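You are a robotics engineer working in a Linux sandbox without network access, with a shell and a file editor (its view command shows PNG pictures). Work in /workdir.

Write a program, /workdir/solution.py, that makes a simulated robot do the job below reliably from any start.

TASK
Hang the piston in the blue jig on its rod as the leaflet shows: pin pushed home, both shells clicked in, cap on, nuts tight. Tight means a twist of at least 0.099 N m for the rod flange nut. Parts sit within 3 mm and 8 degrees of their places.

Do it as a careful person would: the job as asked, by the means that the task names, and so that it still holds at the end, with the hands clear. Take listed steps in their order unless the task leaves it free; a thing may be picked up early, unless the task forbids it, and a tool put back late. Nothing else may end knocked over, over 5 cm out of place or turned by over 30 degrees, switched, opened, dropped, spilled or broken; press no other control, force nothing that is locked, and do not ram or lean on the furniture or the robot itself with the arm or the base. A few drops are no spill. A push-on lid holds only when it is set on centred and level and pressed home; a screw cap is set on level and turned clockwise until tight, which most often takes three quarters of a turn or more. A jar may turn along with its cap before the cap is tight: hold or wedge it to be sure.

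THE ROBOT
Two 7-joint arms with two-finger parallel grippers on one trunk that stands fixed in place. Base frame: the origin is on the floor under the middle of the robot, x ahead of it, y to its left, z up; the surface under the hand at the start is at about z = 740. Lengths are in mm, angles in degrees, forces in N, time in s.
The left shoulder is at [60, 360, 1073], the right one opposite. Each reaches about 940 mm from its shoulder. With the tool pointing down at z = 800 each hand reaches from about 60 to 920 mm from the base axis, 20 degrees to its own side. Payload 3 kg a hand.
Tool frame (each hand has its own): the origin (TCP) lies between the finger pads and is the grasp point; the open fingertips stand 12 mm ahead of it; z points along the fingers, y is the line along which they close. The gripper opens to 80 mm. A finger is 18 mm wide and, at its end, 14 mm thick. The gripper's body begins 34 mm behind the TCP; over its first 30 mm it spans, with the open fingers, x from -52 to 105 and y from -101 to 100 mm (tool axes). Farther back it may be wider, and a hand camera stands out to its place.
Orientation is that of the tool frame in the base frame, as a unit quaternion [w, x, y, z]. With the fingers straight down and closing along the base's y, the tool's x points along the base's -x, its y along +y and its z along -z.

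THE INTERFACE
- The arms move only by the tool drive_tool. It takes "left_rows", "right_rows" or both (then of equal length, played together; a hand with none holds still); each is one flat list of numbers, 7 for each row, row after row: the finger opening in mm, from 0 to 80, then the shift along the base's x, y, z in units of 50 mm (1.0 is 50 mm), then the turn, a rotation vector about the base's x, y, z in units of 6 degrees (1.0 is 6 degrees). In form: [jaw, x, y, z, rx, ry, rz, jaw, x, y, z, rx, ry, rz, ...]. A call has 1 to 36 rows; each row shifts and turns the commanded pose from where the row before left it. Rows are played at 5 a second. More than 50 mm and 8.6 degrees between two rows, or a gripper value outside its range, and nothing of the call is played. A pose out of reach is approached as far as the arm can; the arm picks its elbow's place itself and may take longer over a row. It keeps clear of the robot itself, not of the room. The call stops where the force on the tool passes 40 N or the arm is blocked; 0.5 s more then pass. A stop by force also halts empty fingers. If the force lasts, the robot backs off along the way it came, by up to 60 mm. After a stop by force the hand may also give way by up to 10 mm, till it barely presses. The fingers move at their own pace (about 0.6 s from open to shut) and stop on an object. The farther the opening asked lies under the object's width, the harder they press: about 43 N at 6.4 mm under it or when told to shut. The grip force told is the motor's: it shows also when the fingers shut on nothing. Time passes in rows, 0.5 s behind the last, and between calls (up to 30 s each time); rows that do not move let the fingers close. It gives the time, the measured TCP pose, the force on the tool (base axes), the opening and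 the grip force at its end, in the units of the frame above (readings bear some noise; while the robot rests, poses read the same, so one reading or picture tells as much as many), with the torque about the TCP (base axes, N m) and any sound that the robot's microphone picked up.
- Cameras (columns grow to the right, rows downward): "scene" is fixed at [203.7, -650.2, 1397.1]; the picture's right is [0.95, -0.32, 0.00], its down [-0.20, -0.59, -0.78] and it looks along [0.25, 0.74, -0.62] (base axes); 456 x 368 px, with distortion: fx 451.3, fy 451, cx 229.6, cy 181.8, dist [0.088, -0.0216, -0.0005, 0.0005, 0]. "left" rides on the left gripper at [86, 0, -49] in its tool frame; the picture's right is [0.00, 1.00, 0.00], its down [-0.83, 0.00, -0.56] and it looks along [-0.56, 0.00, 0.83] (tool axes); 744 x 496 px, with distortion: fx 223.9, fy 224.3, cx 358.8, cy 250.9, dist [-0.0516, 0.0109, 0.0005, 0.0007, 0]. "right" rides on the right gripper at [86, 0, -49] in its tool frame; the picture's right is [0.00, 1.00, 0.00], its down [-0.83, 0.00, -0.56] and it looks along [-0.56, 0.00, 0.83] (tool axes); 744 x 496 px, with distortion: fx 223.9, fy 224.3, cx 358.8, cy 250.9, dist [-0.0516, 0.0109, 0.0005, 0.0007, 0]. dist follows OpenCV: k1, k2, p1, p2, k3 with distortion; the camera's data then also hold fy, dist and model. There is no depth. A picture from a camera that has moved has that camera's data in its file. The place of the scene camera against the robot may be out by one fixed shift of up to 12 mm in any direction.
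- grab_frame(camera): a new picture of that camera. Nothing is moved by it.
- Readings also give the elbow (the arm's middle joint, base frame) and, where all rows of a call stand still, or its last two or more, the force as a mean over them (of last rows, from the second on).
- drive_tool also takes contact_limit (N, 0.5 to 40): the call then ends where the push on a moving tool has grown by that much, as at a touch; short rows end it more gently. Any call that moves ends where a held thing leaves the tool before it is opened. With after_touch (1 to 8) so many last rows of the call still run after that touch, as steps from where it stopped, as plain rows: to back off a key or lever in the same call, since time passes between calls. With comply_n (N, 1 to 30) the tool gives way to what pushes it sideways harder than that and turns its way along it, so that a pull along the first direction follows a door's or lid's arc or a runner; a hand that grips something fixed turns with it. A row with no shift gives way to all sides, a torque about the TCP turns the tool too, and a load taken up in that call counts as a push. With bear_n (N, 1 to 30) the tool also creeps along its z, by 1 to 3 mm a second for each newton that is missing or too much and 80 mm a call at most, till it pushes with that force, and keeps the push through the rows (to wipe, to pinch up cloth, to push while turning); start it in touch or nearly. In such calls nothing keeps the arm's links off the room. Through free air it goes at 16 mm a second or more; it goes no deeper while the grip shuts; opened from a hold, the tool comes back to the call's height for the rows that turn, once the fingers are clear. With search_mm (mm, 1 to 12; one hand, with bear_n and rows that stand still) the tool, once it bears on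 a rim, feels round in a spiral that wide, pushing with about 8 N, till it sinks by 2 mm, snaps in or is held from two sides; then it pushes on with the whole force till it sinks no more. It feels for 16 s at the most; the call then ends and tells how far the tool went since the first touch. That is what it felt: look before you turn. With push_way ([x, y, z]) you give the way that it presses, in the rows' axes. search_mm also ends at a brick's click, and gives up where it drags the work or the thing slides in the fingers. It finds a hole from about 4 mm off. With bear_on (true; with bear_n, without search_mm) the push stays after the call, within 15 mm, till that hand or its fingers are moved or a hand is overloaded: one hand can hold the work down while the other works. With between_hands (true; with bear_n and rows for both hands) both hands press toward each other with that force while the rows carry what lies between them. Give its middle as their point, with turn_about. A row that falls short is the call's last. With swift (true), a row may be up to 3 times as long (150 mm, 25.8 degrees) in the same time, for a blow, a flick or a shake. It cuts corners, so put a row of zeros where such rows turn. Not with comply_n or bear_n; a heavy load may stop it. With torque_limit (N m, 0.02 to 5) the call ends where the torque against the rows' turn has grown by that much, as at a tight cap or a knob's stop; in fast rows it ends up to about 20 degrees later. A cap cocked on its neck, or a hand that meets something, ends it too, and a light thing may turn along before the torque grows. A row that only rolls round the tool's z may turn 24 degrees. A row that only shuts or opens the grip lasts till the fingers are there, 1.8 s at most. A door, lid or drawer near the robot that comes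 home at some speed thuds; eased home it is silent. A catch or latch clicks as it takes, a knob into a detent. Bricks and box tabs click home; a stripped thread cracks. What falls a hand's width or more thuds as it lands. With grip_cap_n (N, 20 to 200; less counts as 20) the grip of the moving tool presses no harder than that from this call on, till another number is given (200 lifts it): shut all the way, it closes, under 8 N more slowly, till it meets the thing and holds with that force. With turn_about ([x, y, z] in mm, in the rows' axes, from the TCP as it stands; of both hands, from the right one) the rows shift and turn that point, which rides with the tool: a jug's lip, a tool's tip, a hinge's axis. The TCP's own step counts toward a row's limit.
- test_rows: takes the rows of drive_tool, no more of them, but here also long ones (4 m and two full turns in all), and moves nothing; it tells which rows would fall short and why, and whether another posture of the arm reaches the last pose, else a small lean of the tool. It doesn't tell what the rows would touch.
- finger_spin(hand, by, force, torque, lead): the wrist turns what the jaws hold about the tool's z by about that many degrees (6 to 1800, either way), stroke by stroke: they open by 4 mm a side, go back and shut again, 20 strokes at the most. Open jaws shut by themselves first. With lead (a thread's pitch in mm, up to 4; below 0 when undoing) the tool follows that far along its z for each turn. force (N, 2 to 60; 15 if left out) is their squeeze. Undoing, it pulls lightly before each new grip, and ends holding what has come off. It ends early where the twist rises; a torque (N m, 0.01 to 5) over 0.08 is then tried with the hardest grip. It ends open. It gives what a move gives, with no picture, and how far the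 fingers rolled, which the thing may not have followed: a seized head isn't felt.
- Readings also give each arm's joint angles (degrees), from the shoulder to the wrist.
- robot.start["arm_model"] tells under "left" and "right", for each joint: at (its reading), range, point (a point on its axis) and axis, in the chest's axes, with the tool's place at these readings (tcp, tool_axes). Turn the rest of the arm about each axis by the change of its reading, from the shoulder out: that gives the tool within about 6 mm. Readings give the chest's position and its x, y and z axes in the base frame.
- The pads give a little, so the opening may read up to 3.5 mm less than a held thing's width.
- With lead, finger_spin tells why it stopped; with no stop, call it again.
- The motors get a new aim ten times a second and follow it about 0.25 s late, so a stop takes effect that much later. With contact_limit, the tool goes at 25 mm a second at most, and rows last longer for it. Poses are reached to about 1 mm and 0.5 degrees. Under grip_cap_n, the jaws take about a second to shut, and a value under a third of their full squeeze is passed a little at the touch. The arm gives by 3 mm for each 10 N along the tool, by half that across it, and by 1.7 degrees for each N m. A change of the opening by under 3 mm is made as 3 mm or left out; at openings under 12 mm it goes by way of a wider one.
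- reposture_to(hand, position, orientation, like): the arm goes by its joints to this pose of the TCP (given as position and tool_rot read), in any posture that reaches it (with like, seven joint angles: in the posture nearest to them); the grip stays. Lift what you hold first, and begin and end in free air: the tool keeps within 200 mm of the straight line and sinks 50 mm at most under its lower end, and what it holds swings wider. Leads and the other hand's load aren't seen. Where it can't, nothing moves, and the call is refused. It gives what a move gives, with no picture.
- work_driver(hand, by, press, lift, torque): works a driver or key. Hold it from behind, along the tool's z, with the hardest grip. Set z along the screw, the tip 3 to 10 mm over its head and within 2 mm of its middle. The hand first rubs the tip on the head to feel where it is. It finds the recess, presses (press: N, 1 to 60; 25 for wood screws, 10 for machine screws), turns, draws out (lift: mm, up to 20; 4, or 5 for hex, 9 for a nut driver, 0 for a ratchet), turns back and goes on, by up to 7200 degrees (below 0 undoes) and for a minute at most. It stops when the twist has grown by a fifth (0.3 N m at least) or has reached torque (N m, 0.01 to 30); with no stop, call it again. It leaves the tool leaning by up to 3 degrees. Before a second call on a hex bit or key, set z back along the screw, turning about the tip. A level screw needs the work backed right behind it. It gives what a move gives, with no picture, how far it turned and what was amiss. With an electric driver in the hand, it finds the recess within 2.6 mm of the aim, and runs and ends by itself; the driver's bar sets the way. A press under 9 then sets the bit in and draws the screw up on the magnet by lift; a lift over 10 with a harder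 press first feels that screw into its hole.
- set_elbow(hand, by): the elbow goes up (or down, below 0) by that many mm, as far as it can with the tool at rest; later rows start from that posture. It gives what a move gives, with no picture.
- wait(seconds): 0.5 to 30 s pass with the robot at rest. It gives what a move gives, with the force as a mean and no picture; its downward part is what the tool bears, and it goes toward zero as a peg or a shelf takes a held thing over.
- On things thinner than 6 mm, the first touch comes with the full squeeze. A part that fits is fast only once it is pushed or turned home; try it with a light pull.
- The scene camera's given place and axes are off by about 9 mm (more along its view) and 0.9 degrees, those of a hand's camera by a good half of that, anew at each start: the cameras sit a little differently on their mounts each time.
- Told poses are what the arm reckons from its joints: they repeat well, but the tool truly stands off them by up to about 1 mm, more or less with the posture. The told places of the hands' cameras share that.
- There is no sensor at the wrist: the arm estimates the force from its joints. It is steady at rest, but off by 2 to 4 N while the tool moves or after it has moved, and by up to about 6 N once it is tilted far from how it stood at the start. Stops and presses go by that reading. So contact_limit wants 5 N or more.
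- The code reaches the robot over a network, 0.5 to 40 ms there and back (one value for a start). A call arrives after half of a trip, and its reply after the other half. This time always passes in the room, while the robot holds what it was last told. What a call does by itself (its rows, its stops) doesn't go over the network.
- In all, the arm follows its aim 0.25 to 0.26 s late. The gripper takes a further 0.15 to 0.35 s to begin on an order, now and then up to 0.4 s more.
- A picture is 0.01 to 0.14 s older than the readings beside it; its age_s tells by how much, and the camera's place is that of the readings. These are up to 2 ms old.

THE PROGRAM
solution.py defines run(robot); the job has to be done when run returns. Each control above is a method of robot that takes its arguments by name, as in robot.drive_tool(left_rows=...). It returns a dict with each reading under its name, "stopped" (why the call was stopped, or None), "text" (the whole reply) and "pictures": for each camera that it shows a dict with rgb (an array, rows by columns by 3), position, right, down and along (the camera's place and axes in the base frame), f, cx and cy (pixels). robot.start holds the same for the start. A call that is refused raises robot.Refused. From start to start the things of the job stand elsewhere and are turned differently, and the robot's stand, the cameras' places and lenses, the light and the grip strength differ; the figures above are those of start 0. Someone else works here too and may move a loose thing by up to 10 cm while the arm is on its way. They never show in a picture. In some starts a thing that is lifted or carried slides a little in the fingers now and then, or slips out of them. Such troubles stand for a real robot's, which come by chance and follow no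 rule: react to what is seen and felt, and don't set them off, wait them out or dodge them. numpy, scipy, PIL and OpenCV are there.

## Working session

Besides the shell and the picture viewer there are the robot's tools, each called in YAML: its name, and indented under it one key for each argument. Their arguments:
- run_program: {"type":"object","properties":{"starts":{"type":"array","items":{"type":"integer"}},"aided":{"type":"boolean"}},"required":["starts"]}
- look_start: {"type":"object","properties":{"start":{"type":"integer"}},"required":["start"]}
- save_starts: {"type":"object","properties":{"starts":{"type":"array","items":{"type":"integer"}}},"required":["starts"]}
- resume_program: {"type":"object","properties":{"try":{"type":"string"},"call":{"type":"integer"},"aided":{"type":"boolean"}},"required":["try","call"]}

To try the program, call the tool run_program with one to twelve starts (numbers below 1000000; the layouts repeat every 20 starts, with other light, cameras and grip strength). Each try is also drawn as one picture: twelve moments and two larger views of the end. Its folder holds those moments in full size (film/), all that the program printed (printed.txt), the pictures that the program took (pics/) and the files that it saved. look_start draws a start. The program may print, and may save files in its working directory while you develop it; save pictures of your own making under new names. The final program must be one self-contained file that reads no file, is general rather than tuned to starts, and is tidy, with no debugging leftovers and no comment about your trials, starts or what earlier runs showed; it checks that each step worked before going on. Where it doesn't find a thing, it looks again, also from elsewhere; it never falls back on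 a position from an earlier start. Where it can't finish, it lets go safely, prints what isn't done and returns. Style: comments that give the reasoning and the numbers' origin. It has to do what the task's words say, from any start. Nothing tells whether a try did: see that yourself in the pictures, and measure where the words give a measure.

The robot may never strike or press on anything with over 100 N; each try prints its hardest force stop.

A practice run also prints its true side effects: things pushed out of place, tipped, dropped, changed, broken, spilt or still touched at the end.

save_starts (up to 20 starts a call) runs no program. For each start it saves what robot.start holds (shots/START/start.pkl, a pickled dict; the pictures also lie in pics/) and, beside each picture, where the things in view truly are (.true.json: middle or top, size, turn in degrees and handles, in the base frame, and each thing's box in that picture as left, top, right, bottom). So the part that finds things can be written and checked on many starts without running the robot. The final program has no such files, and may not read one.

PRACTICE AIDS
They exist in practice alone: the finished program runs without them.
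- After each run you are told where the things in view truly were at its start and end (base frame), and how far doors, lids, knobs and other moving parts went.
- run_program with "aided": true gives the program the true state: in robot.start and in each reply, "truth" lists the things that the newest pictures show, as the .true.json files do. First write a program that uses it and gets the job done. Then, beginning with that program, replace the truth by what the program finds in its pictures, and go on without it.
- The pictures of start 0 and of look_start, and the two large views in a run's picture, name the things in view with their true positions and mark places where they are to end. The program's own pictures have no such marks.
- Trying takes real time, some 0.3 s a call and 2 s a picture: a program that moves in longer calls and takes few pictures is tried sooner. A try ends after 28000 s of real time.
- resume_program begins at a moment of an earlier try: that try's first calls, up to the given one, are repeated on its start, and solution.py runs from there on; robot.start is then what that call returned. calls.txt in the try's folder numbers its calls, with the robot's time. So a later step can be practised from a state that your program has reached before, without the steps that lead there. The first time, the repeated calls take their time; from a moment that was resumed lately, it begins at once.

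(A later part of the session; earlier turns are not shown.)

```bash
cd /workdir && cat src/d_vision.py src/e_kinds.py
```

```text
# ---------------------------------------------------------------------------------------------
# Pictures, and fitting the solids' edges to them
# ---------------------------------------------------------------------------------------------


class Body:
    """A pose to be fitted, with the solid that shows it.

    The prior says how far it is expected from where it starts: three shifts and three turns in
    the axes `frame`, about the point `pivot` of the solid. With no prior it stays as it is.
    A held body's pose is in the tool's frame.
    """

    def __init__(self, solid, T, prior=None, frame=np.eye(3), pivot=(0, 0, 0), held=False):
        self.solid, self.T, self.home, self.held = solid, T.copy(), T.copy(), held
        self.prior = None if prior is None else np.array(prior, float)
        self.frame, self.pivot = frame[:3, :3], np.array(pivot, float)
        self.score = 0.0

    def placed(self, view):
        return view.tool @ self.T if self.held else self.T

    def again(self, nudge=np.zeros(6)):
        """A copy to be fitted anew from where this one has got to, or from a step beside."""
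        copy = Body(self.solid, self.T, self.prior, self.frame, self.pivot, self.held)
        copy.step(np.asarray(nudge, float))
        return copy

    def offset(self):
        moved = apply(self.T, self.pivot) - apply(self.home, self.pivot)
        return np.r_[moved @ self.frame, turn_of(self.T @ inv(self.home)) @ self.frame]

    def step(self, d):
        centre = apply(self.T, self.pivot)
        change = pose(centre + self.frame @ d[:3], turn(self.frame @ d[3:])) @ pose(-centre)
        self.T = change @ self.T


def doubled(v):
    """Flat vectors at twice their angle, and with their length squared."""
    x, y = v[..., 0], v[..., 1]
    return np.stack([x * x - y * y, 2 * x * y], -1)


def told_camera(picture):
    axes = np.array([picture[k] for k in ("right", "down", "along")], float).T
    return pose(picture["position"], squared(axes))


class View:
    """One picture of a hand camera. The mount (a Body) holds that camera's error."""

    def __init__(self, picture, tool, opening, mount):
        self.told, self.tool, self.opening, self.mount = told_camera(picture), tool, opening, mount
        self.focal = np.array([picture["f"], picture.get("fy", picture["f"])])
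        self.middle = np.array([picture["cx"], picture["cy"]])
        self.dist = np.array(picture.get("dist", np.zeros(5)), float)
        rgb = picture["rgb"].astype(np.float32)
        # A common brightness, so that one scale of edge strength serves every exposure.
        self.rgb = cv2.GaussianBlur(rgb * (125 / max(np.percentile(rgb, 75), 30)), (0, 0), 0.6)
        self.size = np.array(rgb.shape[1::-1])
        self.hand = Body(hand_solid(opening), np.eye(4), held=True)
        # Each pixel's edge as a vector at twice its angle: the two sides of a thin wall add up,
        # and speckles cancel. Its length goes from 0 for grain (slope 1) to 1 (slope over 10).
        slopes = [cv2.Sobel(self.rgb, cv2.CV_32F, *d, scale=1 / 8) for d in ((1, 0), (0, 1))]
        edges = doubled(np.stack(slopes, -1)).sum(2)
        self.edges = edges / (norm(edges) + 25)[..., None]

    @property
    def camera(self):
        return self.told @ self.mount.T

    def pixels(self, X):
        """Where points in the camera's frame appear."""
        z = np.maximum(X[..., 2], 1e-3)
        x, y = np.clip(X[..., 0] / z, -3, 3), np.clip(X[..., 1] / z, -3, 3)
        k1, k2, p1, p2, k3 = self.dist
        r = x * x + y * y
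        g = 1 + r * (k1 + r * (k2 + r * k3))
        bent = np.stack([x * g + 2 * p1 * x * y + p2 * (r + 2 * x * x),
                         y * g + p1 * (r + 2 * y * y) + 2 * p2 * x * y], -1)
        return bent * self.focal + self.middle

    def project(self, P):
        return self.pixels(apply(inv(self.camera), P))

    def inside(self, uv, margin=5):
        return ((uv > margin) & (uv < self.size - 1 - margin)).all(-1)

    def sample(self, uv, image=None):
        u, v = (np.atleast_2d(uv[..., k]).astype(np.float32) for k in (0, 1))
        return cv2.remap(self.rgb if image is None else image, u, v, cv2.INTER_LINEAR)

    def shows(self, P, screens):
        """Which of the points (base frame) are in the picture and behind none of the screens."""
        keep = self.inside(self.project(P))
        for screen in screens:
            i, back = np.flatnonzero(keep), inv(screen.placed(self))
            keep[i] = ~screen.solid.hides(apply(back, P[i]), apply(back, self.camera[:3, 3]))
        return keep

    def uncovered(self, screens):
        """A mask that is 0 where the picture shows the hand or one of the screens, else 1."""
        mask = np.ones(self.rgb.shape[:2], np.uint8)
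        share = np.arange(4)[:, None] / 4      # the lens bends long edges, so they are cut up
        for screen in (*screens, self.hand):
            to_camera = inv(self.camera) @ screen.placed(self)
            for faces in (f for p in screen.solid.prisms if not p.floor for f in p.faces()):
                X = apply(to_camera, faces)
                X = X[X[..., 2].min(1) > 5, :, None]
                for face in self.pixels(X + share * (np.roll(X, -1, 1) - X)):
                    cv2.fillPoly(mask, [face.reshape(-1, 2).round().astype(np.int32)], 0)
        return cv2.erode(mask, np.ones((5, 5), np.uint8), borderValue=0).astype(np.float32)

    def edge_near(self, uv, normal, reach):
        """Offset along the normal and strength of the likeliest edge within reach pixels."""
        at = np.arange(-reach - 1, reach + 1.01, 0.5)
        line = uv[:, None] + at[:, None] * normal[:, None]
        aside = (normal[:, ::-1] * (1, -1))[:, None]
        profile = sum(self.sample(line + k * aside) for k in (-1, 0, 1)) / 3
        slope = norm(profile[:, 2:] - profile[:, :-2])
        left, mid, right = slope[:, :-2], slope[:, 1:-1], slope[:, 2:]
        merit = ((mid > left) & (mid >= right)) * np.sqrt(mid) * np.exp(-(at[2:-2] / reach) ** 2)
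        best = np.arange(len(uv)), merit.argmax(1)
        a, b, c = left[best], mid[best], right[best]
        offset = at[2:-2][best[1]] + 0.25 * (a - c) / np.minimum(a - 2 * b + c, -1e-6)
        return np.clip(offset, -reach, reach), b * (merit[best] > 0)


def edge_points(body, view, others, spacing=1.8):
    """Points of the body's edges that the view should show: own place, pixel and normal there."""
    T, solid = body.placed(view), body.solid
    eye = apply(inv(T), view.camera[:3, 3])
    P, along = solid.outline(eye, spacing * norm(eye - solid.middle) / view.focal[0])
    screens = [b for b in others if b is not body] + [view.hand] * bool(solid.prisms)
    keep = view.shows(apply(T, P), screens)
    P, along = P[keep], along[keep]
    uv = view.project(apply(T, P))
    return P, uv, unit(view.project(apply(T, P + 0.1 * along)) - uv)[:, ::-1] * (1, -1)


def match_edges(body, view, others, reach):
    """Edge points of the body, the picture's edges nearest to them, normals and weights."""
    P, uv, normal = edge_points(body, view, others)
    if len(P) < 3:
        return None
    offset, strength = view.edge_near(uv, normal, reach)
    found = uv + normal * offset[:, None]
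    parallel = np.clip((unit(view.sample(found, view.edges)[0]) * doubled(normal)).sum(1), 0, 1)
    # Grain gives slopes of about 2 a pixel; from 14 on an edge counts in full.
    return P, found, normal, np.clip((strength - 2.5) / 11.5, 0, 1) * np.sqrt(parallel)


def agreement(body, views, screens, masks=None):
    """How well the pictures show the body's edges: 0.4 to 0.7 if it is there, else under 0.4.

    Edges that cross the body's own count against it. Where a mask is 0 nothing counts for it.
    """
    total, count = 0.0, 20      # a handful of points may lie on edges by chance
    for k, view in enumerate(views):
        _, uv, normal = edge_points(body, view, screens)
        if len(uv):
            along = (view.sample(uv, view.edges)[0] * doubled(normal)).sum(1)
            total += along @ view.sample(uv, masks[k])[0] if masks else along.sum()
            count += len(uv)
    return float(total / count)


def fit(bodies, views, reaches=(5, 3, 2, 1.5), screens=(), mounts=()):
    """Move the bodies (and camera mounts) till their edges lie on the pictures' edges.

    Leaves each body's agreement with the pictures in its score. Returns the first body.
    """
    free = [b for b in (*bodies, *mounts) if b.prior is not None]
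    slot = {id(b): slice(6 * k, 6 * k + 6) for k, b in enumerate(free)}
    for reach in reaches:
        matches = [(b, v, m) for b in bodies for v in views
                   for m in [match_edges(b, v, (*bodies, *screens), reach)] if m]
        for _ in range(3):
            H, g = np.zeros((6 * len(free),) * 2), np.zeros(6 * len(free))
            for b, v, (P, uv, normal, weight) in matches:
                T, camera = b.placed(v), v.camera
                W = apply(T, P)
                X = apply(inv(camera), W)
                now = v.pixels(X)
                miss = ((now - uv) * normal).sum(1)
                slope = np.stack([((v.pixels(X + d) - now) * normal).sum(1)
                                  for d in np.eye(3) * 0.05], 1) / 0.05
                J = np.zeros((len(P), len(g)))
                if id(b) in slot:
                    world = slope @ camera[:3, :3].T
                    axes = v.tool[:3, :3] @ b.frame if b.held else b.frame
                    lever = np.radians(np.cross(W - apply(T, b.pivot), world))
                    J[:, slot[id(b)]] = np.c_[world @ axes, lever @ axes]
                if id(v.mount) in slot:
                    axes = v.mount.T[:3, :3].T
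                    lever = np.radians(np.cross(X, slope))
                    J[:, slot[id(v.mount)]] = -np.c_[slope @ axes, lever @ axes]
                # Neighbouring points err together, so each counts as if good to a pixel only.
                w = weight / (1 + (miss / (0.3 * reach)) ** 2)
                H += (J.T * w) @ J
                g += J.T @ (w * miss)
            for b in free:
                s = slot[id(b)]
                H[s, s] += np.diag(b.prior ** -2)
                g[s] += b.offset() / b.prior ** 2
            change = np.linalg.solve(H, -g)
            for b in free:
                b.step(change[slot[id(b)]])
    for b in bodies:
        b.score = agreement(b, views, (*bodies, *screens))
    return bodies[0]


def refit(body, views, screens, nudges=()):
    """Fit the body anew. Starts that are nudged off it, either way, win only if clearly better."""
    same = fit([body.again()], views, (4, 2.5, 1.5), screens)
    others = [fit([body.again(sign * np.array(nudge))], views, (6, 4, 2.5, 1.5), screens)
              for nudge in nudges for sign in (1, -1)]
    return max([same, *others], key=lambda b: b.score + 0.03 * (b is same))


def hemisphere(count):
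    """Evenly spread directions with z >= 0 (a golden spiral)."""
    z, a = (np.arange(count) + 0.5) / count, np.arange(count) * 2.39996
    return np.c_[np.sqrt(1 - z * z) * np.cos(a), np.sqrt(1 - z * z) * np.sin(a), z]


class Search:
    """Looks for one solid in a patch of the room (centre, half sizes in x and y).

    The pictures' edges are carried into level grids. An edge that truly lies at a grid's height
    falls on the same cells from all sides, so the solid is found by sliding its edge points
    over these grids.
    """

    # Edge directions are rounded to these: level ones every 15 degrees, and sloping ones.
    DIRECTIONS = np.vstack([np.c_[arc(1, 0, 165, 12), np.zeros(12)], hemisphere(36)[8:]])

    def __init__(self, solid, views, masks, centre, half, cell):
        self.solid, self.views, self.cell, self.layers, self.tensors = solid, views, cell, {}, {}
        self.shape = (2 * np.array(half) / cell).astype(int) + 1
        self.grid = np.stack([*np.indices(self.shape) * cell, np.zeros(self.shape)], -1)
        self.grid += np.asarray(centre, float) - (*half, 0)
        self.margin = int(norm(solid.a - solid.middle).max() / cell) + 2
        self.images = []
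        for view, clear in zip(views, masks):
            # Edges are widened to half a cell, or they would fall between the cells.
            blur = 0.45 * cell * view.focal[0] / norm(view.camera[:3, 3] - centre)
            edges = cv2.GaussianBlur(view.edges * clear[..., None], (0, 0), blur)
            self.images.append(np.dstack([edges, clear]))

    def tensor(self, level):
        """Q for each cell, such that d Q d says how well an edge along d is seen there."""
        if level not in self.tensors:
            total, count = 0, 0
            for view, image in zip(self.views, self.images):
                X = apply(inv(view.camera) @ shift(0, 0, level * self.cell), self.grid)
                X = X.astype(np.float32)
                c, s, clear = np.moveaxis(view.sample(view.pixels(X), image), -1, 0)
                x, y = (X[..., k] / np.maximum(X[..., 2], 1) for k in (0, 1))
                # Near pictures count more: they show finer detail.
                weight = (X[..., 2] > 20) / (1 + (X * X).sum(-1) / 350 ** 2)
                c, s = (k * weight / np.sqrt(1 + x * x + y * y) for k in (c, s))
                xz, yz, zz = c * x + s * y, s * x - c * y, c * (y * y - x * x) - 2 * s * x * y
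                R = view.camera[:3, :3].astype(np.float32)
                total += np.stack([-c, -s, xz, -s, c, yz, xz, yz, zz], -1) @ np.kron(R, R).T
                count += weight * clear
            # A place that hardly any picture shows gets little evidence.
            self.tensors[level] = total / (count + 0.1 * len(self.views))[..., None]
        return self.tensors[level]

    def layer(self, level, k):
        if (level, k) not in self.layers:
            d = self.DIRECTIONS[k]
            seen = self.tensor(level) @ np.outer(d, d).ravel().astype(np.float32)
            self.layers[level, k] = np.pad(seen, self.margin)
        return self.layers[level, k]

    def places(self, rest, yaws, count=3, lifts=(0,), points=70):
        """The best (strength, pose) with the solid lying as in `rest`, or `lifts` cells higher."""
        rest = shift(*-apply(rest, self.solid.middle)[:2], 0) @ rest
        # The template holds what is seen from above and from four sides, 30 degrees off.
        eyes = apply(inv(rest), np.vstack([[0, 0, 400], np.c_[circle(200, n=4), [350] * 4]]))
        step = 10 * len(self.solid.outline(eyes[1], 2.0)[0]) / points
        P, along = map(np.vstack, zip(*[self.solid.outline(eye, step, (k + 0.5) / 5)
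                                        for k, eye in enumerate(eyes)]))
        best, which = np.full(self.shape, -99, np.float32), np.zeros(self.shape, int)
        poses, (w, h) = [], self.shape
        for yaw in yaws:
            T = rz(yaw) @ rest
            cells = np.round(apply(T, P) / self.cell).astype(int) + (self.margin, self.margin, 0)
            kinds = np.abs(along @ T[:3, :3].T @ self.DIRECTIONS.T).argmax(1)
            for lift in lifts:
                score = np.zeros(self.shape, np.float32)
                for (i, j, level), k in zip(cells.tolist(), kinds.tolist()):
                    score += self.layer(level + lift, k)[i:i + w, j:j + h]
                np.putmask(which, score > best, len(poses))
                np.maximum(best, score, out=best)
                poses.append(shift(0, 0, lift * self.cell) @ T)
        peaks = np.argwhere(best == ndimage.maximum_filter(best, 7))
        peaks = peaks[np.argsort(-best[tuple(peaks.T)])[:count]]
        return [(float(best[i, j]) / len(P), pose(self.grid[i, j]) @ poses[which[i, j]])
                for i, j in peaks]


def mount_from_pads(view):
    """The camera's shift on its mount (up to 20 mm) under which the finger pads lie on edges."""
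    to_camera = inv(view.told) @ view.tool
    P, along = pad_solid(view.opening).outline(inv(to_camera)[:3, 3], 2.0)
    X = apply(to_camera, P)
    wanted = -doubled(unit(view.pixels(apply(to_camera, P + 0.1 * along)) - view.pixels(X)))
    edges = cv2.GaussianBlur(view.edges, (0, 0), 0.8)
    across = np.arange(-16, 17)
    shifts = np.stack(np.meshgrid(across, across, np.arange(-20, 21, 1.5)), -1).reshape(-1, 3)
    merit = (view.sample(view.pixels(X - shifts[:, None]), edges) * wanted).sum((1, 2))
    return pose(shifts[merit.argmax()])


def warmth(shell, views, screens):
    """How much redder than blue a shell's faces look: copper 0.25 to 0.4, silver under 0.1."""
    wall = np.vstack([arc(r, -160, -20, 9) for r in (SADDLE, LINING)])
    P = apply(shell.T, np.c_[np.zeros(len(wall)), wall])
    seen = [v.sample(v.project(P))[0][v.shows(P, [shell, v.hand, *screens])] for v in views]
    rgb = np.vstack(seen)
    return float(np.median((rgb[:, 0] - rgb[:, 2]) / (rgb.sum(1) + 20))) if len(rgb) else 0.0


# ---------------------------------------------------------------------------------------------
# How the parts can lie and be held
# ---------------------------------------------------------------------------------------------

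TIGHTEST = 0.8          # least clearance of the hand: the arm is only good to about that
STAND_OFF = 45.0        # the hand comes in and goes out along its z over this distance
LET_GO = 8.0            # the jaws open by this much to let go
MOVE = 10.0             # the cost of picking a part up once; a strained posture costs 2 to 4
TIP_EDGE = shift(8.75, 0, -12.2)    # the TCP, from the tips' edge away from the camera
DOWN = ry(180)          # the tool pointing down, its camera toward the robot

# How far a fit may move a part that lies flat, one that may roll, and one that leans on something.
FLAT, ROLLING = (4, 4, 0.3, 0.05, 0.05, 10), (4, 4, 0.3, 15, 0.05, 10)
LEANING, SEATED = (5, 5, 5, 15, 15, 15), (2, 2, 3, 3, 3, 5)

# A grip: the tool's pose in the part's frame. Only a final one can bring the part to its place.
Grip = namedtuple("Grip", "T width cost final")
# A way of lying, with the poses from which the part falls into it: (turn off it, height, cost).
Rest = namedtuple("Rest", "T prior drops", defaults=(FLAT, ()))


def grips(point, axis, leans, depth, width, cost=0.0, final=False, aside=0.0):
    """Grips that close along one axis of the part, with the camera on either side.

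    The point lies `depth` ahead of the TCP. At a lean of 180 the tool comes from the part's +z
    (from its -y when it closes along z).
    """
    across = {"x": rz(90), "y": np.eye(4), "z": rx(90)}[axis]
    return [Grip(shift(*point) @ across @ ry(lean) @ shift(aside, 0, -depth) @ rz(side),
                 width, cost, final) for lean in leans for side in (0, 180)]


class Kind:
    """A sort of part.

    Its twins are the turns that leave it as it was. The jaws come at it `slack` wider than it
    is. It is searched for in grids of `cell` mm.
    """

    def __init__(self, solid, twins, all_grips, rests, slack, cell=1.5):
        self.solid, self.twins, self.slack, self.cell = solid, np.array(twins), slack, cell
        # Leave out the grips in which the part itself would reach the gripper's body.
        itself = Room(-np.inf, [Body(solid, np.eye(4))])
        usable = [g for g in all_grips if itself.for_hand(g.T[None], 200, 200)[0] > 0]
        self.grips = np.array([twin @ g.T for g in usable for twin in twins])
        self.width, self.cost, self.final = (np.repeat(x, len(twins))
                                             for x in list(zip(*usable))[1:])
        self.rests = [rest._replace(
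            T=solid.grounded(rest.T),
            drops=[(shift(0, 0, height) @ solid.grounded(off @ rest.T), height, cost)
                   for off, height, cost in [(np.eye(4), 0, 0), *rest.drops]]) for rest in rests]
        # Which grips take the part out of each way of lying, and at what cost they leave it there.
        self.takes = np.array([self.off_bench(rest.T, slack) for rest in self.rests])
        self.leaves = np.array([
            np.min([self.any_twin(np.where(self.off_bench(T, LET_GO), cost, np.inf))
                    for T, _, cost in rest.drops], 0) for rest in self.rests])

    def off_bench(self, T, slack):
        return hand_height(T @ self.grips, self.width + slack) >= TIGHTEST

    def any_twin(self, costs):
        """Once the part is held, a grip is as good as the best of its twins."""
        return np.repeat(costs.reshape(-1, len(self.twins)).min(1), len(self.twins))

    def route(self, finals, home=None):
        """What is still to pay from each way of lying, and from each grip by putting it down.

        The route ends with one of the grips that have a cost in `finals`, or lying as `home`.
        """
        to_go = np.where(np.arange(len(self.rests)) == home, 0, np.inf)
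        for _ in range(len(self.rests) + 1):
            after = (self.leaves + to_go[:, None]).min(0)
            by_grip = MOVE + self.cost + np.minimum(after, finals)
            to_go = np.minimum(to_go, np.where(self.takes, by_grip, np.inf).min(1))
        return to_go, after

    @cached_property
    def tilts(self):
        """Poses for the ways it may lean on something low, about 16 degrees apart."""
        ups = []
        for up in np.vstack([hemisphere(80), -hemisphere(80)]):
            if not ups or (self.twins[:, :3, :3] @ up @ np.transpose(ups)).max() < 0.98:
                ups.append(up)
        turns = [turn(unit(np.cross(up, (0, 0, 1))) * angle(up, (0, 0, 1))) for up in ups]
        poses = [self.solid.grounded(pose(R=R)) for R in turns]
        return [T for T in poses if apply(T, self.solid.middle)[2] < 45]


HALF_TURN = [np.eye(4), rz(180)]

# The rod is held across its shank. A lean of 122 puts the tool 32 degrees off upright while the
# rod lies, and still keeps the camera over the bench when it stands.
ROD_KIND = Kind(ROD, HALF_TURN, [
    *grips((0, 0, 57), "y", [122], 6, 22.8, final=True),
    *grips((0, 0, 57), "y", [112, 130], 6, 22.8, 0.5, final=True),
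    *grips((0, 0, 62), "y", [65, 90], 5, 23.3),
], [Rest(ry(90))], slack=18, cell=2.5)

# The pin is held by its last 9 mm, so that most of it can enter the piston.
PIN_KIND = Kind(PIN, [flip @ rx(a) for flip in HALF_TURN for a in range(0, 360, 15)], [
    *grips((-30, 0, 8), "y", [153], 0, 18, final=True),
    *grips((-29, 0, 8), "y", [160], 0, 18, 0.5, final=True),
    *grips((-20, 0, 0), "y", [90, 135], 8, 18),
    *grips((0, 0, 0), "y", [180], 6, 18),
], [Rest(np.eye(4)), Rest(ry(90))], slack=24)

# A shell can only be fitted while held by the edges of one end, and these are only free when it
# lies on its back. From its edge it is tipped over, held across its ends; the camera's stalk
# keeps that turn 16 degrees short, and it falls the rest. It settles rolled by 11 degrees.
SHELL_OVERLAP = 5.5
SHELL_KIND = Kind(SHELL, HALF_TURN, [
    *grips((0, 21.4, -0.8), "x", [180], 12.2 - SHELL_OVERLAP, 18, final=True),
    *grips((0, 21.4, -0.8), "x", [169, 191], 12.2 - SHELL_OVERLAP, 18, 0.5, final=True),
    *grips((-13, 0, -1), "y", [138], 0, 45),
    *grips((-10, 0, -3), "y", [90], 0, 45),
    *grips((0, 0, -3), "y", [180], 7, 45),
    *grips((0, 0, -21.4), "x", [0, 45], 6, 18, 0.5),
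    *[g._replace(T=rx(a) @ g.T) for a in (-50, 0, 50)
      for g in grips((-3, 0, -21.4), "z", [90], 7, 2, 1.0)],
], [Rest(ry(90)),
    Rest(rx(11), ROLLING, [(ry(16) @ rx(-11), 0, 0.5), (rx(94), 0, 3)]),
    Rest(rx(180))], slack=13)

# The cap is held at one lug, the pads a little toward the side they come from. It is turned over
# in two quarter turns, standing on its end in between.
CAP_KIND = Kind(CAP, HALF_TURN, [
    *[g for lean in range(0, 360, 12)
      for g in grips((0, 30, 14 - 3 * np.cos(np.radians(lean))), "x", [lean], 4, 22,
                     final=abs(lean - 180) <= 48)],
    *grips((0, 31, 14), "z", range(0, 360, 15), 8, CAP_HEIGHT, 0.5),
], [Rest(rx(180)), Rest(rx(90)), Rest(np.eye(4)), Rest(ry(90))], slack=14, cell=2.0)
BORE_UP = 0

# A nut that lies on its side or on its head is tipped by 62 degrees, past its balance at about
# 50. It is so small that it has to be held in a corner of the pads for that.
NUT_KIND = Kind(NUT, [rz(a) for a in range(0, 360, 60)], [
    *grips((0, 0, 6), "y", [180], 9.2, 13, final=True),
    *[g._replace(T=rz(30) @ g.T) for g in grips((0, 0, 6), "y", [180], 9.2, 14, 2, final=True)],
    *grips((0, 0, 6), "y", [0], 9.2, 15),
    *grips((0, 0, 6), "x", [90], 9.2, 15),
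    *[g for aside in (-5.5, 5.5) for g in grips((0, 0, 6), "x", [40, 130], 8.9, 15, aside=aside)],
], [*[Rest(T, FLAT, [(rx(a), 3, 1) for a in (-28, 28)]) for T in (np.eye(4), rx(90))],
    Rest(rx(180))], slack=16)
```

```bash
cd /workdir && cat src/f_scene.py src/g_arm.py
```

```text
# ---------------------------------------------------------------------------------------------
# What is known of the bench
# ---------------------------------------------------------------------------------------------

TOLD_BENCH = 740.0      # the height that the robot's description gives
OVER_ALL = 270.0        # nothing on the bench is taller than the leaflet
DOUBTFUL, SURE = 0.33, 0.45     # scores: true fits seldom lie under the one, false over the other


class Setback(Exception):
    """Something went wrong in a way from which the step can be tried again."""


class Part:
    def __init__(self, name, kind, copper=None):
        self.name, self.kind, self.solid, self.copper = name, kind, kind.solid, copper
        self.body = None    # where it lies, or how it is held; None while it is lost
        self.last = None    # the point where it was lost
        self.seat = self.route = None   # where it is to go and how, once it is its turn

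    @property
    def middle(self):
        return apply(self.body.T, self.solid.middle)

    def lying(self, T, prior):
        level = rz(np.degrees(np.arctan2(T[1, 0], T[0, 0])))
        return Body(self.solid, T, prior, level, self.solid.middle)

    def looks_like(self, body, views, screens):
        """The two shells differ only in colour."""
        return self.copper is None or self.copper == (warmth(body, views, screens) > 0.16)

    def lose(self, tool=np.eye(4)):
        self.last, self.body = apply(tool, self.middle), None


class Scene:
    """The things that stay where they are (the growing assembly too), and the loose parts."""

    def __init__(self, parts):
        self.floor = TOLD_BENCH + OVER_ALL      # till the jig is found
        self.fixed, self.loose = {}, list(parts)
        self.decoys = []    # what passed for a part from afar, but not from near

    def bodies(self, *without):
        known = [*self.fixed.values(), *(part.body for part in self.loose)]
        return [b for b in known if b and not b.held and b not in without]

    def room(self, *without):
        return Room(self.floor, self.bodies(*without))

    def beside_jig(self, dx, dy, dz=0.0):
        return self.fixed["jig"].T[:3, 3] + (dx, dy, dz)

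    def find_jig(self, view):
        """Look for the jig, roughly, in one picture from high up."""
        centre = 600, view.camera[1, 3], TOLD_BENCH
        search = Search(JIG, [view], [view.uncovered([])], centre, (330, 330), 3.0)
        strength, T = search.places(np.eye(4), range(-20, 21, 4), points=150)[0]
        if strength < 0.18:     # other things on the bench reach 0.17 at most
            return False
        self.floor = TOLD_BENCH
        # Till it is seen, the leaflet is taken to stand as near behind the jig as it can.
        self.fixed = {"jig": Body(JIG, T), "piston": Body(PISTON, T @ shift(0, 0, BORE_HEIGHT)),
                      "leaflet": Body(LEAFLET, shift(125, 0, 0) @ pose(T[:3, 3])),
                      "neighbour": Body(NEIGHBOUR, pose(T[:3, 3]))}
        return True

    def calibrate(self, views):
        """Fit the jig, the piston and the cameras' mounts together.

        The finger pads fix each camera's shift, and the jig seen from all sides its turn.
        """
        mounts = list({id(view.mount): view.mount for view in views}.values())
        pads = Body(pad_solid(views[0].opening), np.eye(4), held=True)
        jig = Body(JIG, self.fixed["jig"].T, (10, 10, 2, 0.01, 0.01, 3))
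        fit([jig, pads], views, (6, 4, 3, 2), [self.fixed["piston"]], mounts)
        # The pictures give the height to about 1 mm; a told height that agrees is the better one.
        if abs(jig.T[2, 3] - TOLD_BENCH) < 3:
            jig.T[2, 3] = TOLD_BENCH
        jig = Body(JIG, jig.T, (3, 3, 0.01, 0.01, 0.01, 1))
        piston = Body(PISTON, jig.T @ shift(0, 0, BORE_HEIGHT), (1, 1, 0.01, 0.01, 0.01, 2))
        fit([jig, piston, pads], views, (3, 2, 1.5), mounts=mounts)
        self.floor = jig.T[2, 3]
        self.fixed.update(jig=jig, piston=piston)
        return min(jig.score, piston.score) > DOUBTFUL

    def find_fixtures(self, views):
        """Find the leaflet, the tray and the pin's board, which the hands have to keep off."""
        for name, solid, centre, half, cell, yaws in (
                ("leaflet", LEAFLET, (180, 0), (150, 200), 4.0, range(-30, 31, 2)),
                ("tray", TRAY, (-20, -100), (260, 440), 3.0, range(0, 180, 4)),
                ("board", BOARD, (-20, -50), (260, 360), 2.5, range(0, 360, 3))):
            screens = self.bodies(self.fixed.get(name))
            masks = [view.uncovered(screens) for view in views]
            search = Search(solid, views, masks, self.beside_jig(*centre), half, cell)
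            found = [(strength, fit([Body(solid, T, FLAT)], views, (5, 3, 2), screens))
                     for strength, T in search.places(np.eye(4), yaws, points=90)]
            best = max(found, key=lambda f: f[0] + f[1].score / 2)[1]
            if best.score > DOUBTFUL:
                self.fixed[name] = best

    def take_stock(self, views):
        """Look in pictures of the whole work place for the fixtures, and for each lost part."""
        self.find_fixtures(views)
        for part in self.loose:
            if part.body is None:
                self.locate(part, views, self.beside_jig(-20, -50), (260, 360))

    def expected(self, part):
        """Where the part is likely to be, each pose with a bonus over what a search finds."""
        guesses = [(part.body.again(), 0.04)] if part.body else []
        if part.seat and part.body is None and part.last is not None:
            # One that slipped out right over its seat may have fallen into it.
            T = part.seat.at(max(part.seat.stop, 0))
            if norm((part.last - apply(T, part.solid.middle))[:2]) < 15:
                guesses.append((Body(part.solid, T, SEATED, T), 0.04))
        if part.kind is PIN_KIND and "board" in self.fixed:
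            # The pin mirrors what is round it, so its edges mislead; its rails are more exact.
            board = self.fixed["board"].T
            guesses.append((Body(PIN, board @ PIN_ON_BOARD, (4, *[0.01] * 5), board), 0.15))
        return guesses

    def locate(self, part, views, centre, half):
        """Find the part within half (x, y) of the centre; tell whether it was found."""
        kind, screens = part.kind, self.bodies(part.body) + self.decoys
        masks = [view.uncovered(screens) for view in views]
        centre = np.r_[centre[:2], self.floor]
        radius = norm(part.solid.a - part.solid.middle).max()

        def search(cell, rests, lifts, count):
            grid = Search(part.solid, views, masks, centre, half, cell)
            yaws = np.arange(0, 360, np.degrees(2 * cell / radius))     # two cells at the far end
            places = [(strength + bonus / 2, part.lying(T, prior), bonus)
                      for rest, prior, bonus in rests
                      for strength, T in grid.places(rest, yaws, 3, lifts)]
            return [place[1:] for place in sorted(places, key=lambda p: -p[0])[:count]]

        def judge(guesses):
            for body, bonus in guesses:
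                fit([body], views, (4, 2.5, 1.5), screens)
                # Searched guesses could borrow the edges of other things.
                if bonus < 0.04:
                    body.score = agreement(body, views, screens, masks)
                if body.score > DOUBTFUL and part.looks_like(body, views, screens):
                    yield body.score + bonus, body

        near = [(body, bonus) for body, bonus in self.expected(part)
                if (np.abs(apply(body.T, part.solid.middle) - centre)[:2] < half).all()]
        # The first way of lying is the usual one.
        level = [(rest.T, rest.prior, -0.04 * (k > 0)) for k, rest in enumerate(kind.rests)]
        guesses = near + search(kind.cell, level, [0], 6)
        found = list(judge(guesses))
        if max([merit for merit, _ in found], default=0) < SURE:
            # It may lean on something, or lie on the board or the jig's plate.
            leaning = [(T, LEANING, -0.08) for T in [rest.T for rest in kind.rests] + kind.tilts]
            found += judge([(part.lying(body.T, LEANING), -0.08) for body, _ in guesses[:3]]
                           + search(kind.cell + 1, leaning, range(5), 10))
        if found:
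            part.body = max(found, key=lambda f: f[0])[1]
        return bool(found)


# ---------------------------------------------------------------------------------------------
# One arm
# ---------------------------------------------------------------------------------------------

TOUCH = 8.0     # a touch: the force reading wanders by up to 6 N when the tool is tilted


class Arm:
    """Moves in absolute poses. `aim` follows the commanded pose, from which rows are counted."""

    def __init__(self, robot, side, readings):
        self.robot, self.side, self.readings = robot, side, readings
        self.sign = 1 if side == "left" else -1
        chest = pose(readings["chest position"], squared(np.array(readings["chest axes"]).T))
        self.chain = Chain(readings["arm_model"][side], chest)
        self.mount = Body(None, np.eye(4), (6, 6, 6, 0.7, 0.7, 0.7))
        self.tool_in_camera = inv(told_camera(readings["pictures"][side])) @ self.tool
        self.aim, self.jaw, self.parked = self.tool, 80.0, False
        self.part, self.held_width = None, 0.0
        self.way_out = None     # a free pose, while the hand is in among things
        self.heard = ""

    @property
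    def tool(self):
        w, *xyz = self.readings[self.side + "_tool_rot"]
        R = Rotation.from_quat([*xyz, w]).as_matrix()
        return pose(self.readings[self.side + "_position"], R)

    @property
    def joints(self):
        return np.array(self.readings[self.side + "_joint angles"], float)

    @property
    def width(self):
        return float(self.readings[self.side + "_width"])

    def call(self, control, **arguments):
        """Run one of the robot's controls, and return why it stopped ("" if it did not)."""
        try:
            reply = getattr(self.robot, control)(**arguments)
        except self.robot.Refused as refusal:
            raise Setback(f"a move was refused ({refusal})") from refusal
        self.readings.update(reply)
        self.heard += str(reply.get("heard", ""))
        stopped = reply["stopped"] or ""
        if self.part and ("left the tool" in stopped or self.width < self.held_width / 2):
            part, self.part, self.aim = self.part, None, self.tool
            part.lose(self.tool)
            raise Setback(f"the {part.name} slipped out of the fingers")
        return stopped

    def drive(self, row, count=1, **options):
        rows = [float(x) for x in (self.jaw, *row)] * count
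        return self.call("drive_tool", **{self.side + "_rows": rows}, **options)

    def look(self):
        picture = self.robot.grab_frame(camera=self.side)["pictures"][self.side]
        # The arm may still creep a little after a move; the picture's own data are the newest.
        return View(picture, told_camera(picture) @ self.tool_in_camera, self.width, self.mount)

    def set_jaw(self, opening):
        self.jaw = float(np.clip(opening, 0, 80))
        if abs(self.width - self.jaw) > 1.5:
            self.drive(np.zeros(6))

    def line(self, goal, step, **options):
        """Rows along the straight way to the goal; 8 degrees a row is just under the limit."""
        start = self.aim
        d, w = goal[:3, 3] - start[:3, 3], turn_of(goal @ inv(start))
        count = int(np.ceil(max(norm(d) / step, norm(w) / 8, 1)))
        self.aim = goal
        for done in range(0, count, 36):
            stopped = self.drive(np.r_[d / 50, w / 6] / count, min(36, count - done), **options)
            if "as much as was asked" in stopped:
                # After a touch the commanded pose lies on the line, as far along as the tool.
                share = np.clip((self.tool[:3, 3] - start[:3, 3]) @ d / (d @ d + 1e-6), 0, 1)
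                self.aim = pose(start[:3, 3] + share * d, turn(share * w) @ start[:3, :3])
                return True
            if stopped:
                self.aim = self.tool
                raise Setback(f"the {self.side} arm was stopped ({stopped[:80]})")
        return False

    def glide(self, goal):
        """Straight through free air. The arm lands within 1 mm; a wider miss is made good once."""
        for limit in (1.6, 4.0):
            self.line(goal, 25 if self.part else 40)
            if np.max(gap(self.tool, goal)) < limit:
                return
            self.aim = self.tool
        raise Setback(f"the {self.side} arm fell short")

    def creep(self, goal, force=TOUCH, step=4.0):
        """Slowly toward the goal; tell whether a touch of that force ended the move."""
        return self.line(goal, step, contact_limit=force)

    def swing(self, goal, posture):
        x, y, z, w = Rotation.from_matrix(goal[:3, :3]).as_quat().tolist()
        stopped = self.call("reposture_to", hand=self.side, position=goal[:3, 3].tolist(),
                            orientation=[w, x, y, z], like=posture.tolist())
        self.aim = goal
        if stopped or np.max(gap(self.tool, goal)) > 5:
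            self.aim = self.tool
            raise Setback(f"the {self.side} arm did not get there ({stopped[:80]})")

    def search(self, direction):
        """Let the robot feel round for the hole on whose rim the held part stands."""
        self.drive(np.zeros(6), 2, bear_n=10, search_mm=3.5, push_way=np.array(direction).tolist())
        self.aim = self.tool

    def withdraw(self):
        if self.way_out is not None:
            goal, self.way_out = self.way_out, None
            self.glide(goal)

    def clearance(self, room, tools):
        """The least room that the hand and what it holds have at any of these poses."""
        least = min(room.for_hand(tools, self.width, self.width).min(),
                    hand_height(tools, self.width).min() - room.floor)
        if self.part:
            skin = apply(self.part.body.T, self.part.solid.skin[::3])
            least = min(least, room.for_balls(apply_all(tools, skin)).min())
        return least
```

```bash
cd /workdir && cat src/h_hands.py
```

```text
# ---------------------------------------------------------------------------------------------
# Both arms among the things: getting about, looking, picking up and putting down
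# ---------------------------------------------------------------------------------------------

UP = np.array([0, 0, STAND_OFF])
MARGIN = 18.0       # room kept on long moves, whose exact way is the robot's own choice

Option = namedtuple("Option", "cost arm index tool posture")
# What is still to pay from each way of lying; and, for each arm, from each grip by fitting the
# part or by putting it down. `ready` tells of a pose on the bench whether that is the goal.
Route = namedtuple("Route", "to_go finals after ready")


def with_camera_at(point, yaw, tilt):
    """The tool pose that puts the camera there, the tool tilted forward by `tilt`."""
    return pose(point) @ rz(yaw) @ ry(tilt) @ DOWN @ shift(-86, 0, 49)


def raised(T, z):
    return shift(0, 0, max(z - T[2, 3], 0)) @ T


class Hands:
    def __init__(self, robot, scene):
        readings = dict(robot.start)
        self.arms = [Arm(robot, side, readings) for side in ("left", "right")]
        self.scene = scene
        self.chosen, self.failed = None, []     # options that led to a setback are shunned

    # ----- choosing among tool poses -----

    def efforts(self, arms, room, tools, shut, opened, way=UP):
        """For each arm, how hard it is to work at each pose (inf: impossible), and the postures.

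        The hand needs room there, back along its z, along `way`, and up from the ends of both.
        """
        shut, opened = (np.broadcast_to(x, len(tools)) for x in (shut, opened))
        clear = np.where(hand_height(tools, opened) - room.floor >= TIGHTEST, FAR, 0)
        back = tools @ shift(0, 0, -STAND_OFF)
        tests = [(tools, STAND_OFF), (pose(way / 2) @ tools, 0)] + [
            (shift(0, 0, h) @ end, 0) for end in (pose(way) @ tools, back)
            for h in (0, 30, 60, 100, 150)]
        for poses, swept in tests:
            i = np.flatnonzero(clear >= TIGHTEST)
            clear[i] = np.minimum(clear[i], room.for_hand(poses[i], shut[i], opened[i], swept))
        result = {}
        for arm in arms:
            cost, postures = np.full(len(tools), np.inf), np.zeros((len(tools), 7))
            # Far over on the other side an arm would meet the parked one.
            i = np.flatnonzero((clear >= TIGHTEST) & (arm.sign * tools[:, 1, 3] > -230))
            if len(i):
                q, strain = arm.chain.reach(tools[i])
                above, there = arm.chain.inverse(pose(UP) @ back[i], q, 12, ease=False)
                free = there & (room.for_balls(*arm.chain.balls(q)) > 10)
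                strain = (2 * strain + arm.chain.strain(above)[0]) / 3
                cost[i], postures[i] = np.where(free, strain + 5 * np.exp(-clear[i] / 5), np.inf), q
            for failure in self.failed:
                if failure.arm is arm:
                    cost += [3 * (np.max(gap(T, failure.tool)) < 10) for T in tools]
            result[arm] = cost, postures
        return result

    def easiest(self, room, tools, costs, shut, opened, way=UP):
        """The cheapest option, or None. `costs` has each pose's own cost for each arm."""
        shut, opened = (np.broadcast_to(x, len(tools)) for x in (shut, opened))
        costs = {arm: np.broadcast_to(cost, len(tools)) + 0.4 * arm.parked
                 for arm, cost in costs.items()}
        untried, best = np.min(list(costs.values()), 0), None
        untried[hand_height(tools, opened) - room.floor < TIGHTEST] = np.inf
        while untried.min() + 1 < (best.cost if best else np.inf):
            i = np.flatnonzero(untried < untried.min() + 2)
            untried[i] = np.inf
            for arm, (effort, postures) in self.efforts(costs, room, tools[i], shut[i], opened[i],
                                                        way).items():
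                total = effort + costs[arm][i]
                k = total.argmin()
                if total[k] < (best.cost if best else np.inf):
                    best = Option(total[k], arm, i[k], tools[i[k]], postures[k])
        return best

    def choose(self, purpose, *arguments):
        self.chosen = self.easiest(*arguments)
        if self.chosen is None:
            raise Setback(f"there is no room to {purpose}")
        return self.chosen

    # ----- getting about -----

    def hop(self, arm, goal, posture):
        """Go straight if the goal is near, else up, across by the joints, and down again."""
        room, start, chain = self.scene.room(), arm.aim, arm.chain
        levels = np.arange(min(start[2, 3], goal[2, 3]), 1220, 25)
        ups, overs = (np.array([raised(T, z) for z in levels]) for T in (start, goal))
        if posture is None:
            posture = chain.reach(goal[None])[0][0]
        q_ups, up = chain.inverse(ups, np.tile(arm.joints, (len(levels), 1)), 25, ease=False)
        q_overs, over = chain.inverse(overs, np.tile(posture, (len(levels), 1)), 25, ease=False)
        ends = arm.clearance(room, np.array([start, goal]))
        if (np.abs(q_overs[0] - arm.joints).max() < 35
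                and arm.clearance(room, between(start, goal)) > min(8, ends - 1)):
            arm.glide(goal)
            return True
        for k in np.flatnonzero(up & over):
            a, b = ups[k], overs[k]
            q = np.linspace(q_ups[k], q_overs[k], int(np.abs(q_overs[k] - q_ups[k]).max() / 4) + 8)
            tools = chain.forward(q)[0]
            # The robot refuses a way that strays by 200 mm or sinks by 50.
            stray = norm(tools[:, :3, 3] - np.linspace(a[:3, 3], b[:3, 3], len(q))).max()
            if (stray < 180 and tools[:, 2, 3].min() > min(a[2, 3], b[2, 3]) - 42
                    and room.for_balls(*chain.balls(q)).min() > 10
                    and arm.clearance(room, np.vstack([tools, between(a, b, 20, 8)])) > MARGIN):
                if a[2, 3] > start[2, 3]:
                    arm.glide(a)
                arm.swing(b, q_overs[k])
                if b[2, 3] > goal[2, 3]:
                    arm.glide(goal)
                return True
        return False

    def travel(self, arm, goal, posture=None):
        """Bring the arm to a free pose; the other one makes way."""
        for other in self.arms:
            if other is not arm:
                self.park(other)
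        self.move(arm, goal, posture)
        arm.parked = False

    def move(self, arm, goal, posture=None):
        arm.parked = False
        neutral = shift(420, arm.sign * 200, 1080) @ DOWN
        if not (self.hop(arm, goal, posture)
                or self.hop(arm, neutral, None) and self.hop(arm, goal, posture)):
            raise Setback(f"there is no clear way for the {arm.side} arm")

    def park(self, arm):
        if not arm.parked:
            self.move(arm, shift(280, arm.sign * 520, 1100) @ DOWN)
            arm.parked = True

    # ----- looking -----

    def inspect(self, arm, near, posture):
        """Come to the pose by way of one beside it, and take a picture at both."""
        room = self.scene.room()
        asides = np.array([shift(0, 0, h) @ near @ shift(x, y, -15) for h, x, y in (
            (0, -70, 0), (35, -60, 0), (35, 0, 70), (35, 0, -70), (70, 0, 0))])
        q, there = arm.chain.inverse(asides, np.tile(posture, (len(asides), 1)), 25, ease=False)
        for aside, fine in zip(asides, there & (room.for_balls(*arm.chain.balls(q)) > 10)):
            if fine and arm.clearance(room, between(pose(4 * UP) @ aside, aside, 25)) > 10:
                break
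        views = []
        for goal in (aside, near):
            self.travel(arm, goal, posture)
            views.append(arm.look())
        return views

    def survey(self):
        """Pictures of the whole work place, five with each hand, from over the tallest things."""
        views = []
        for arm, dy in zip(self.arms, (0, -60)):    # more of the parts lie to the right
            arm.set_jaw(80)
            for x, y, z, yaw, tilt in ((-110, 50, 280, 0, 20), (-110, 200, 280, 0, 20),
                                       (20, 210, 280, -60, 20), (20, 70, 290, -110, 25),
                                       (-20, 110, 280, -30, 0)):
                point = self.scene.beside_jig(x, arm.sign * y + dy, z)
                self.travel(arm, with_camera_at(point, arm.sign * yaw, tilt))
                views.append(arm.look())
        return views

    def look_around(self, point):
        """Pictures of a place on the bench from three sides, as near as there is room for."""
        views, point = [], np.r_[point[:2], self.scene.floor + 10]
        for heading in (0, 75, -75):
            tools, costs = [], []
            for off, tilt, distance in product((0, -25, 25), (5, 25), (190, 250, 320)):
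                aimed = with_camera_at(point, heading + off, tilt)
                along = aimed[:3, :3] @ (-0.56, 0, 0.83)
                tools.append(pose(-distance * along) @ aimed)
                costs.append(distance / 60 + abs(off) / 30)
            option = self.easiest(self.scene.room(), np.array(tools),
                                  dict.fromkeys(self.arms, costs), 80, 80)
            if option:
                option.arm.set_jaw(80)
                self.travel(option.arm, option.tool, option.posture)
                views.append(option.arm.look())
        return views

    def find(self, part):
        """Look for a lost part: round where it was lost, and then all over the work place."""
        if part.body is None and part.last is not None:
            views = self.look_around(part.last)
            if views:
                self.scene.locate(part, views, part.last, (150, 150))
        if part.body is None:
            self.scene.take_stock(self.survey())
        if part.body is None:
            self.scene.decoys.clear()
            raise Setback(f"the {part.name} was not found")

    def confirm(self, part, views):
        """Find the part again in near pictures; someone may have moved it by up to 100 mm."""
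        body, middle = part.body, part.middle
        if not any(self.scene.locate(part, views, middle, (half, half)) for half in (25, 130)):
            self.scene.decoys.append(body)
            part.lose()
            raise Setback(f"the {part.name} is no longer where it was seen")

    def check_grip(self, arm, view):
        """Fit the held part anew: it can slide and turn between the pads, but not across them."""
        body = refit(arm.part.body, [view], self.scene.bodies(),
                     [(5, 0, 0, 0, 0, 0), (0, 0, 5, 0, 0, 0), (0, 0, 0, 0, 10, 0)])
        if body.score > DOUBTFUL:
            arm.part.body = body

    # ----- picking up and putting down -----

    def best_grip(self, part, T, route, stay=None):
        """The cheapest way to take the part from the pose T; better still near the pose `stay`."""
        kind = part.kind
        tools = T @ kind.grips
        costs = {arm: MOVE + kind.cost + np.minimum(route.finals[arm], route.after)
                 for arm in self.arms}
        if stay:
            costs[stay.arm] -= [1.5 * (np.max(gap(tool, stay.tool)) < 15) for tool in tools]
        return self.easiest(self.scene.room(part.body), tools, costs,
                            kind.width, kind.width + kind.slack)

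    def approach(self, part, route):
        """Stand off the part, ready to grip it. Near pictures may call for another grip."""
        option = None
        for _ in range(5):
            before, option = option, self.best_grip(part, part.body.T, route, option)
            self.chosen = option
            if option is None:
                views = self.look_around(part.middle)
                self.confirm(part, views)
                continue
            option.arm.set_jaw(part.kind.width[option.index] + part.kind.slack)
            if before and before.arm is option.arm and np.max(gap(option.tool, before.tool)) < 15:
                return option
            stand_off = option.tool @ shift(0, 0, -STAND_OFF)
            self.confirm(part, self.inspect(option.arm, stand_off, option.posture))
        raise Setback(f"there is no room to grip the {part.name}")

    def pick(self, part, option):
        arm, width = option.arm, part.kind.width[option.index]
        arm.way_out = option.tool @ shift(0, 0, -STAND_OFF)
        arm.glide(arm.way_out)
        arm.creep(option.tool)
        if gap(arm.tool, option.tool)[0] > 3:
            raise Setback(f"the fingers met something on their way to the {part.name}")
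        arm.set_jaw(0)
        # The pads give, so the opening may read up to 3.5 mm less than the part's width.
        if not max(width - 4, 0.4) < arm.width < width + 2.5:
            arm.set_jaw(width + part.kind.slack)
            raise Setback(f"the fingers missed the {part.name}")
        # The closing pads have centred and squared the part; the rest of the miss stays.
        grip = part.kind.grips[option.index]
        miss = inv(arm.tool) @ part.body.T @ grip
        held = shift(miss[0, 3], 0, miss[2, 3]) @ ry(turn_of(miss)[1]) @ inv(grip)
        part.body = Body(part.solid, held, (2, 0.3, 2, 0.3, 5, 0.3), pivot=grip[:3, 3], held=True)
        arm.part, arm.held_width, arm.heard = part, arm.width, ""
        arm.way_out = pose(UP) @ arm.aim
        arm.withdraw()

    def spots(self, part, near):
        """Free places on the bench, the roomy and near ones first."""
        # The bench's edges run 245 mm before the jig and 305 mm to its left.
        grid = np.array([self.scene.beside_jig(x, y) for x in range(-170, 111, 20)
                         for y in range(-290, 216, 20)])
        points = self.scene.room().points
        free = cKDTree(points[:, :2]).query(grid[:, :2])[0]
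        free -= norm(part.solid.a - part.solid.middle).max()
        cost = norm((grid - near)[:, :2]) / 150 + 4 * np.exp(-free / 35)
        cost[free < 15] = np.inf
        while np.isfinite(cost.min()):
            spot = grid[cost.argmin()]
            cost[norm(grid - spot) < 55] = np.inf
            yield spot

    def plan_drop(self, arm, route):
        """Where and how to let the held part go, so that it can be taken well from there."""
        part, room, best = arm.part, self.scene.room(), None
        opened = arm.width + LET_GO
        ways = [(route.to_go[k] + cost, T @ twin, rest, height)
                for k, rest in enumerate(part.kind.rests) for T, height, cost in rest.drops
                for twin in part.kind.twins]
        over_bench = hand_height(np.array([way[1] for way in ways]) @ inv(part.body.T), opened)
        # A part that has slid in the fingers may have to be let go a little over the bench.
        lifts = np.maximum(TIGHTEST + 0.1 - over_bench, 0)
        costs = np.array([way[0] for way in ways]) + 4 * np.maximum(lifts - 2, 0)
        for way in np.argsort(costs)[:4]:
            _, T, rest, height = ways[way]
            for count, spot in enumerate(islice(self.spots(part, arm.tool[:3, 3]), 10)):
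                if best and best[0] < costs[way] + 4 + 0.7 * count:
                    break
                places = np.array([pose(spot) @ rz(yaw) for yaw in range(0, 360, 20)])
                poses = places @ shift(0, 0, lifts[way]) @ T
                tools = poses @ inv(part.body.T)
                effort, postures = self.efforts([arm], room, tools, arm.width, opened)[arm]
                for k in np.argsort(effort)[:min(5, np.isfinite(effort).sum())]:
                    lies = places[k] @ rest.T
                    then = None if route.ready(lies) else self.best_grip(part, lies, route)
                    total = effort[k] + 0.3 * count + costs[way] - ways[way][0] + (
                        0 if route.ready(lies) else then.cost if then else 100)
                    if not best or total < best[0]:
                        option = Option(total, arm, k, tools[k], postures[k])
                        best = total, option, poses[k], part.lying(lies, rest.prior), height
        if not best:
            raise Setback(f"there is no room to put the {part.name} down")
        return best[1:]

    def put_down(self, arm):
        part = arm.part
        self.chosen, drop, lying, height = self.plan_drop(arm, part.route)
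        self.travel(arm, pose(UP) @ self.chosen.tool, self.chosen.posture)
        self.check_grip(arm, arm.look())
        goal = drop @ inv(part.body.T)
        arm.way_out = pose(UP) @ goal
        arm.glide(pose(UP * 0.6) @ goal)
        # A part that is to stand on the bench is taken 4 mm on, till it is felt to.
        arm.creep(shift(0, 0, 0 if height else -4) @ goal, step=3)
        self.let_go(arm, lying)

    def let_go(self, arm, body):
        arm.part.body, arm.part = body, None
        arm.set_jaw(arm.width + LET_GO)
        arm.way_out = arm.aim @ shift(0, 0, -STAND_OFF)
        arm.withdraw()

    def fetch(self, part, route, done):
        """Shift and turn the part till `done` says so, or an arm holds it by a grip to fit it."""
        part.route = route
        for _ in range(8):
            self.find(part)
            if done():
                return None
            option = self.approach(part, route)
            if done():
                return None
            self.pick(part, option)
            if route.finals[option.arm][option.index] < route.after[option.index]:
                return option.arm
            self.put_down(option.arm)
        raise Setback(f"the {part.name} would not lie as it should")

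    def recover(self):
        """Get the hands free and empty after a setback."""
        if self.chosen:
            self.failed.append(self.chosen)
        for arm in self.arms:
            arm.withdraw()
            if arm.part:
                self.put_down(arm)
```

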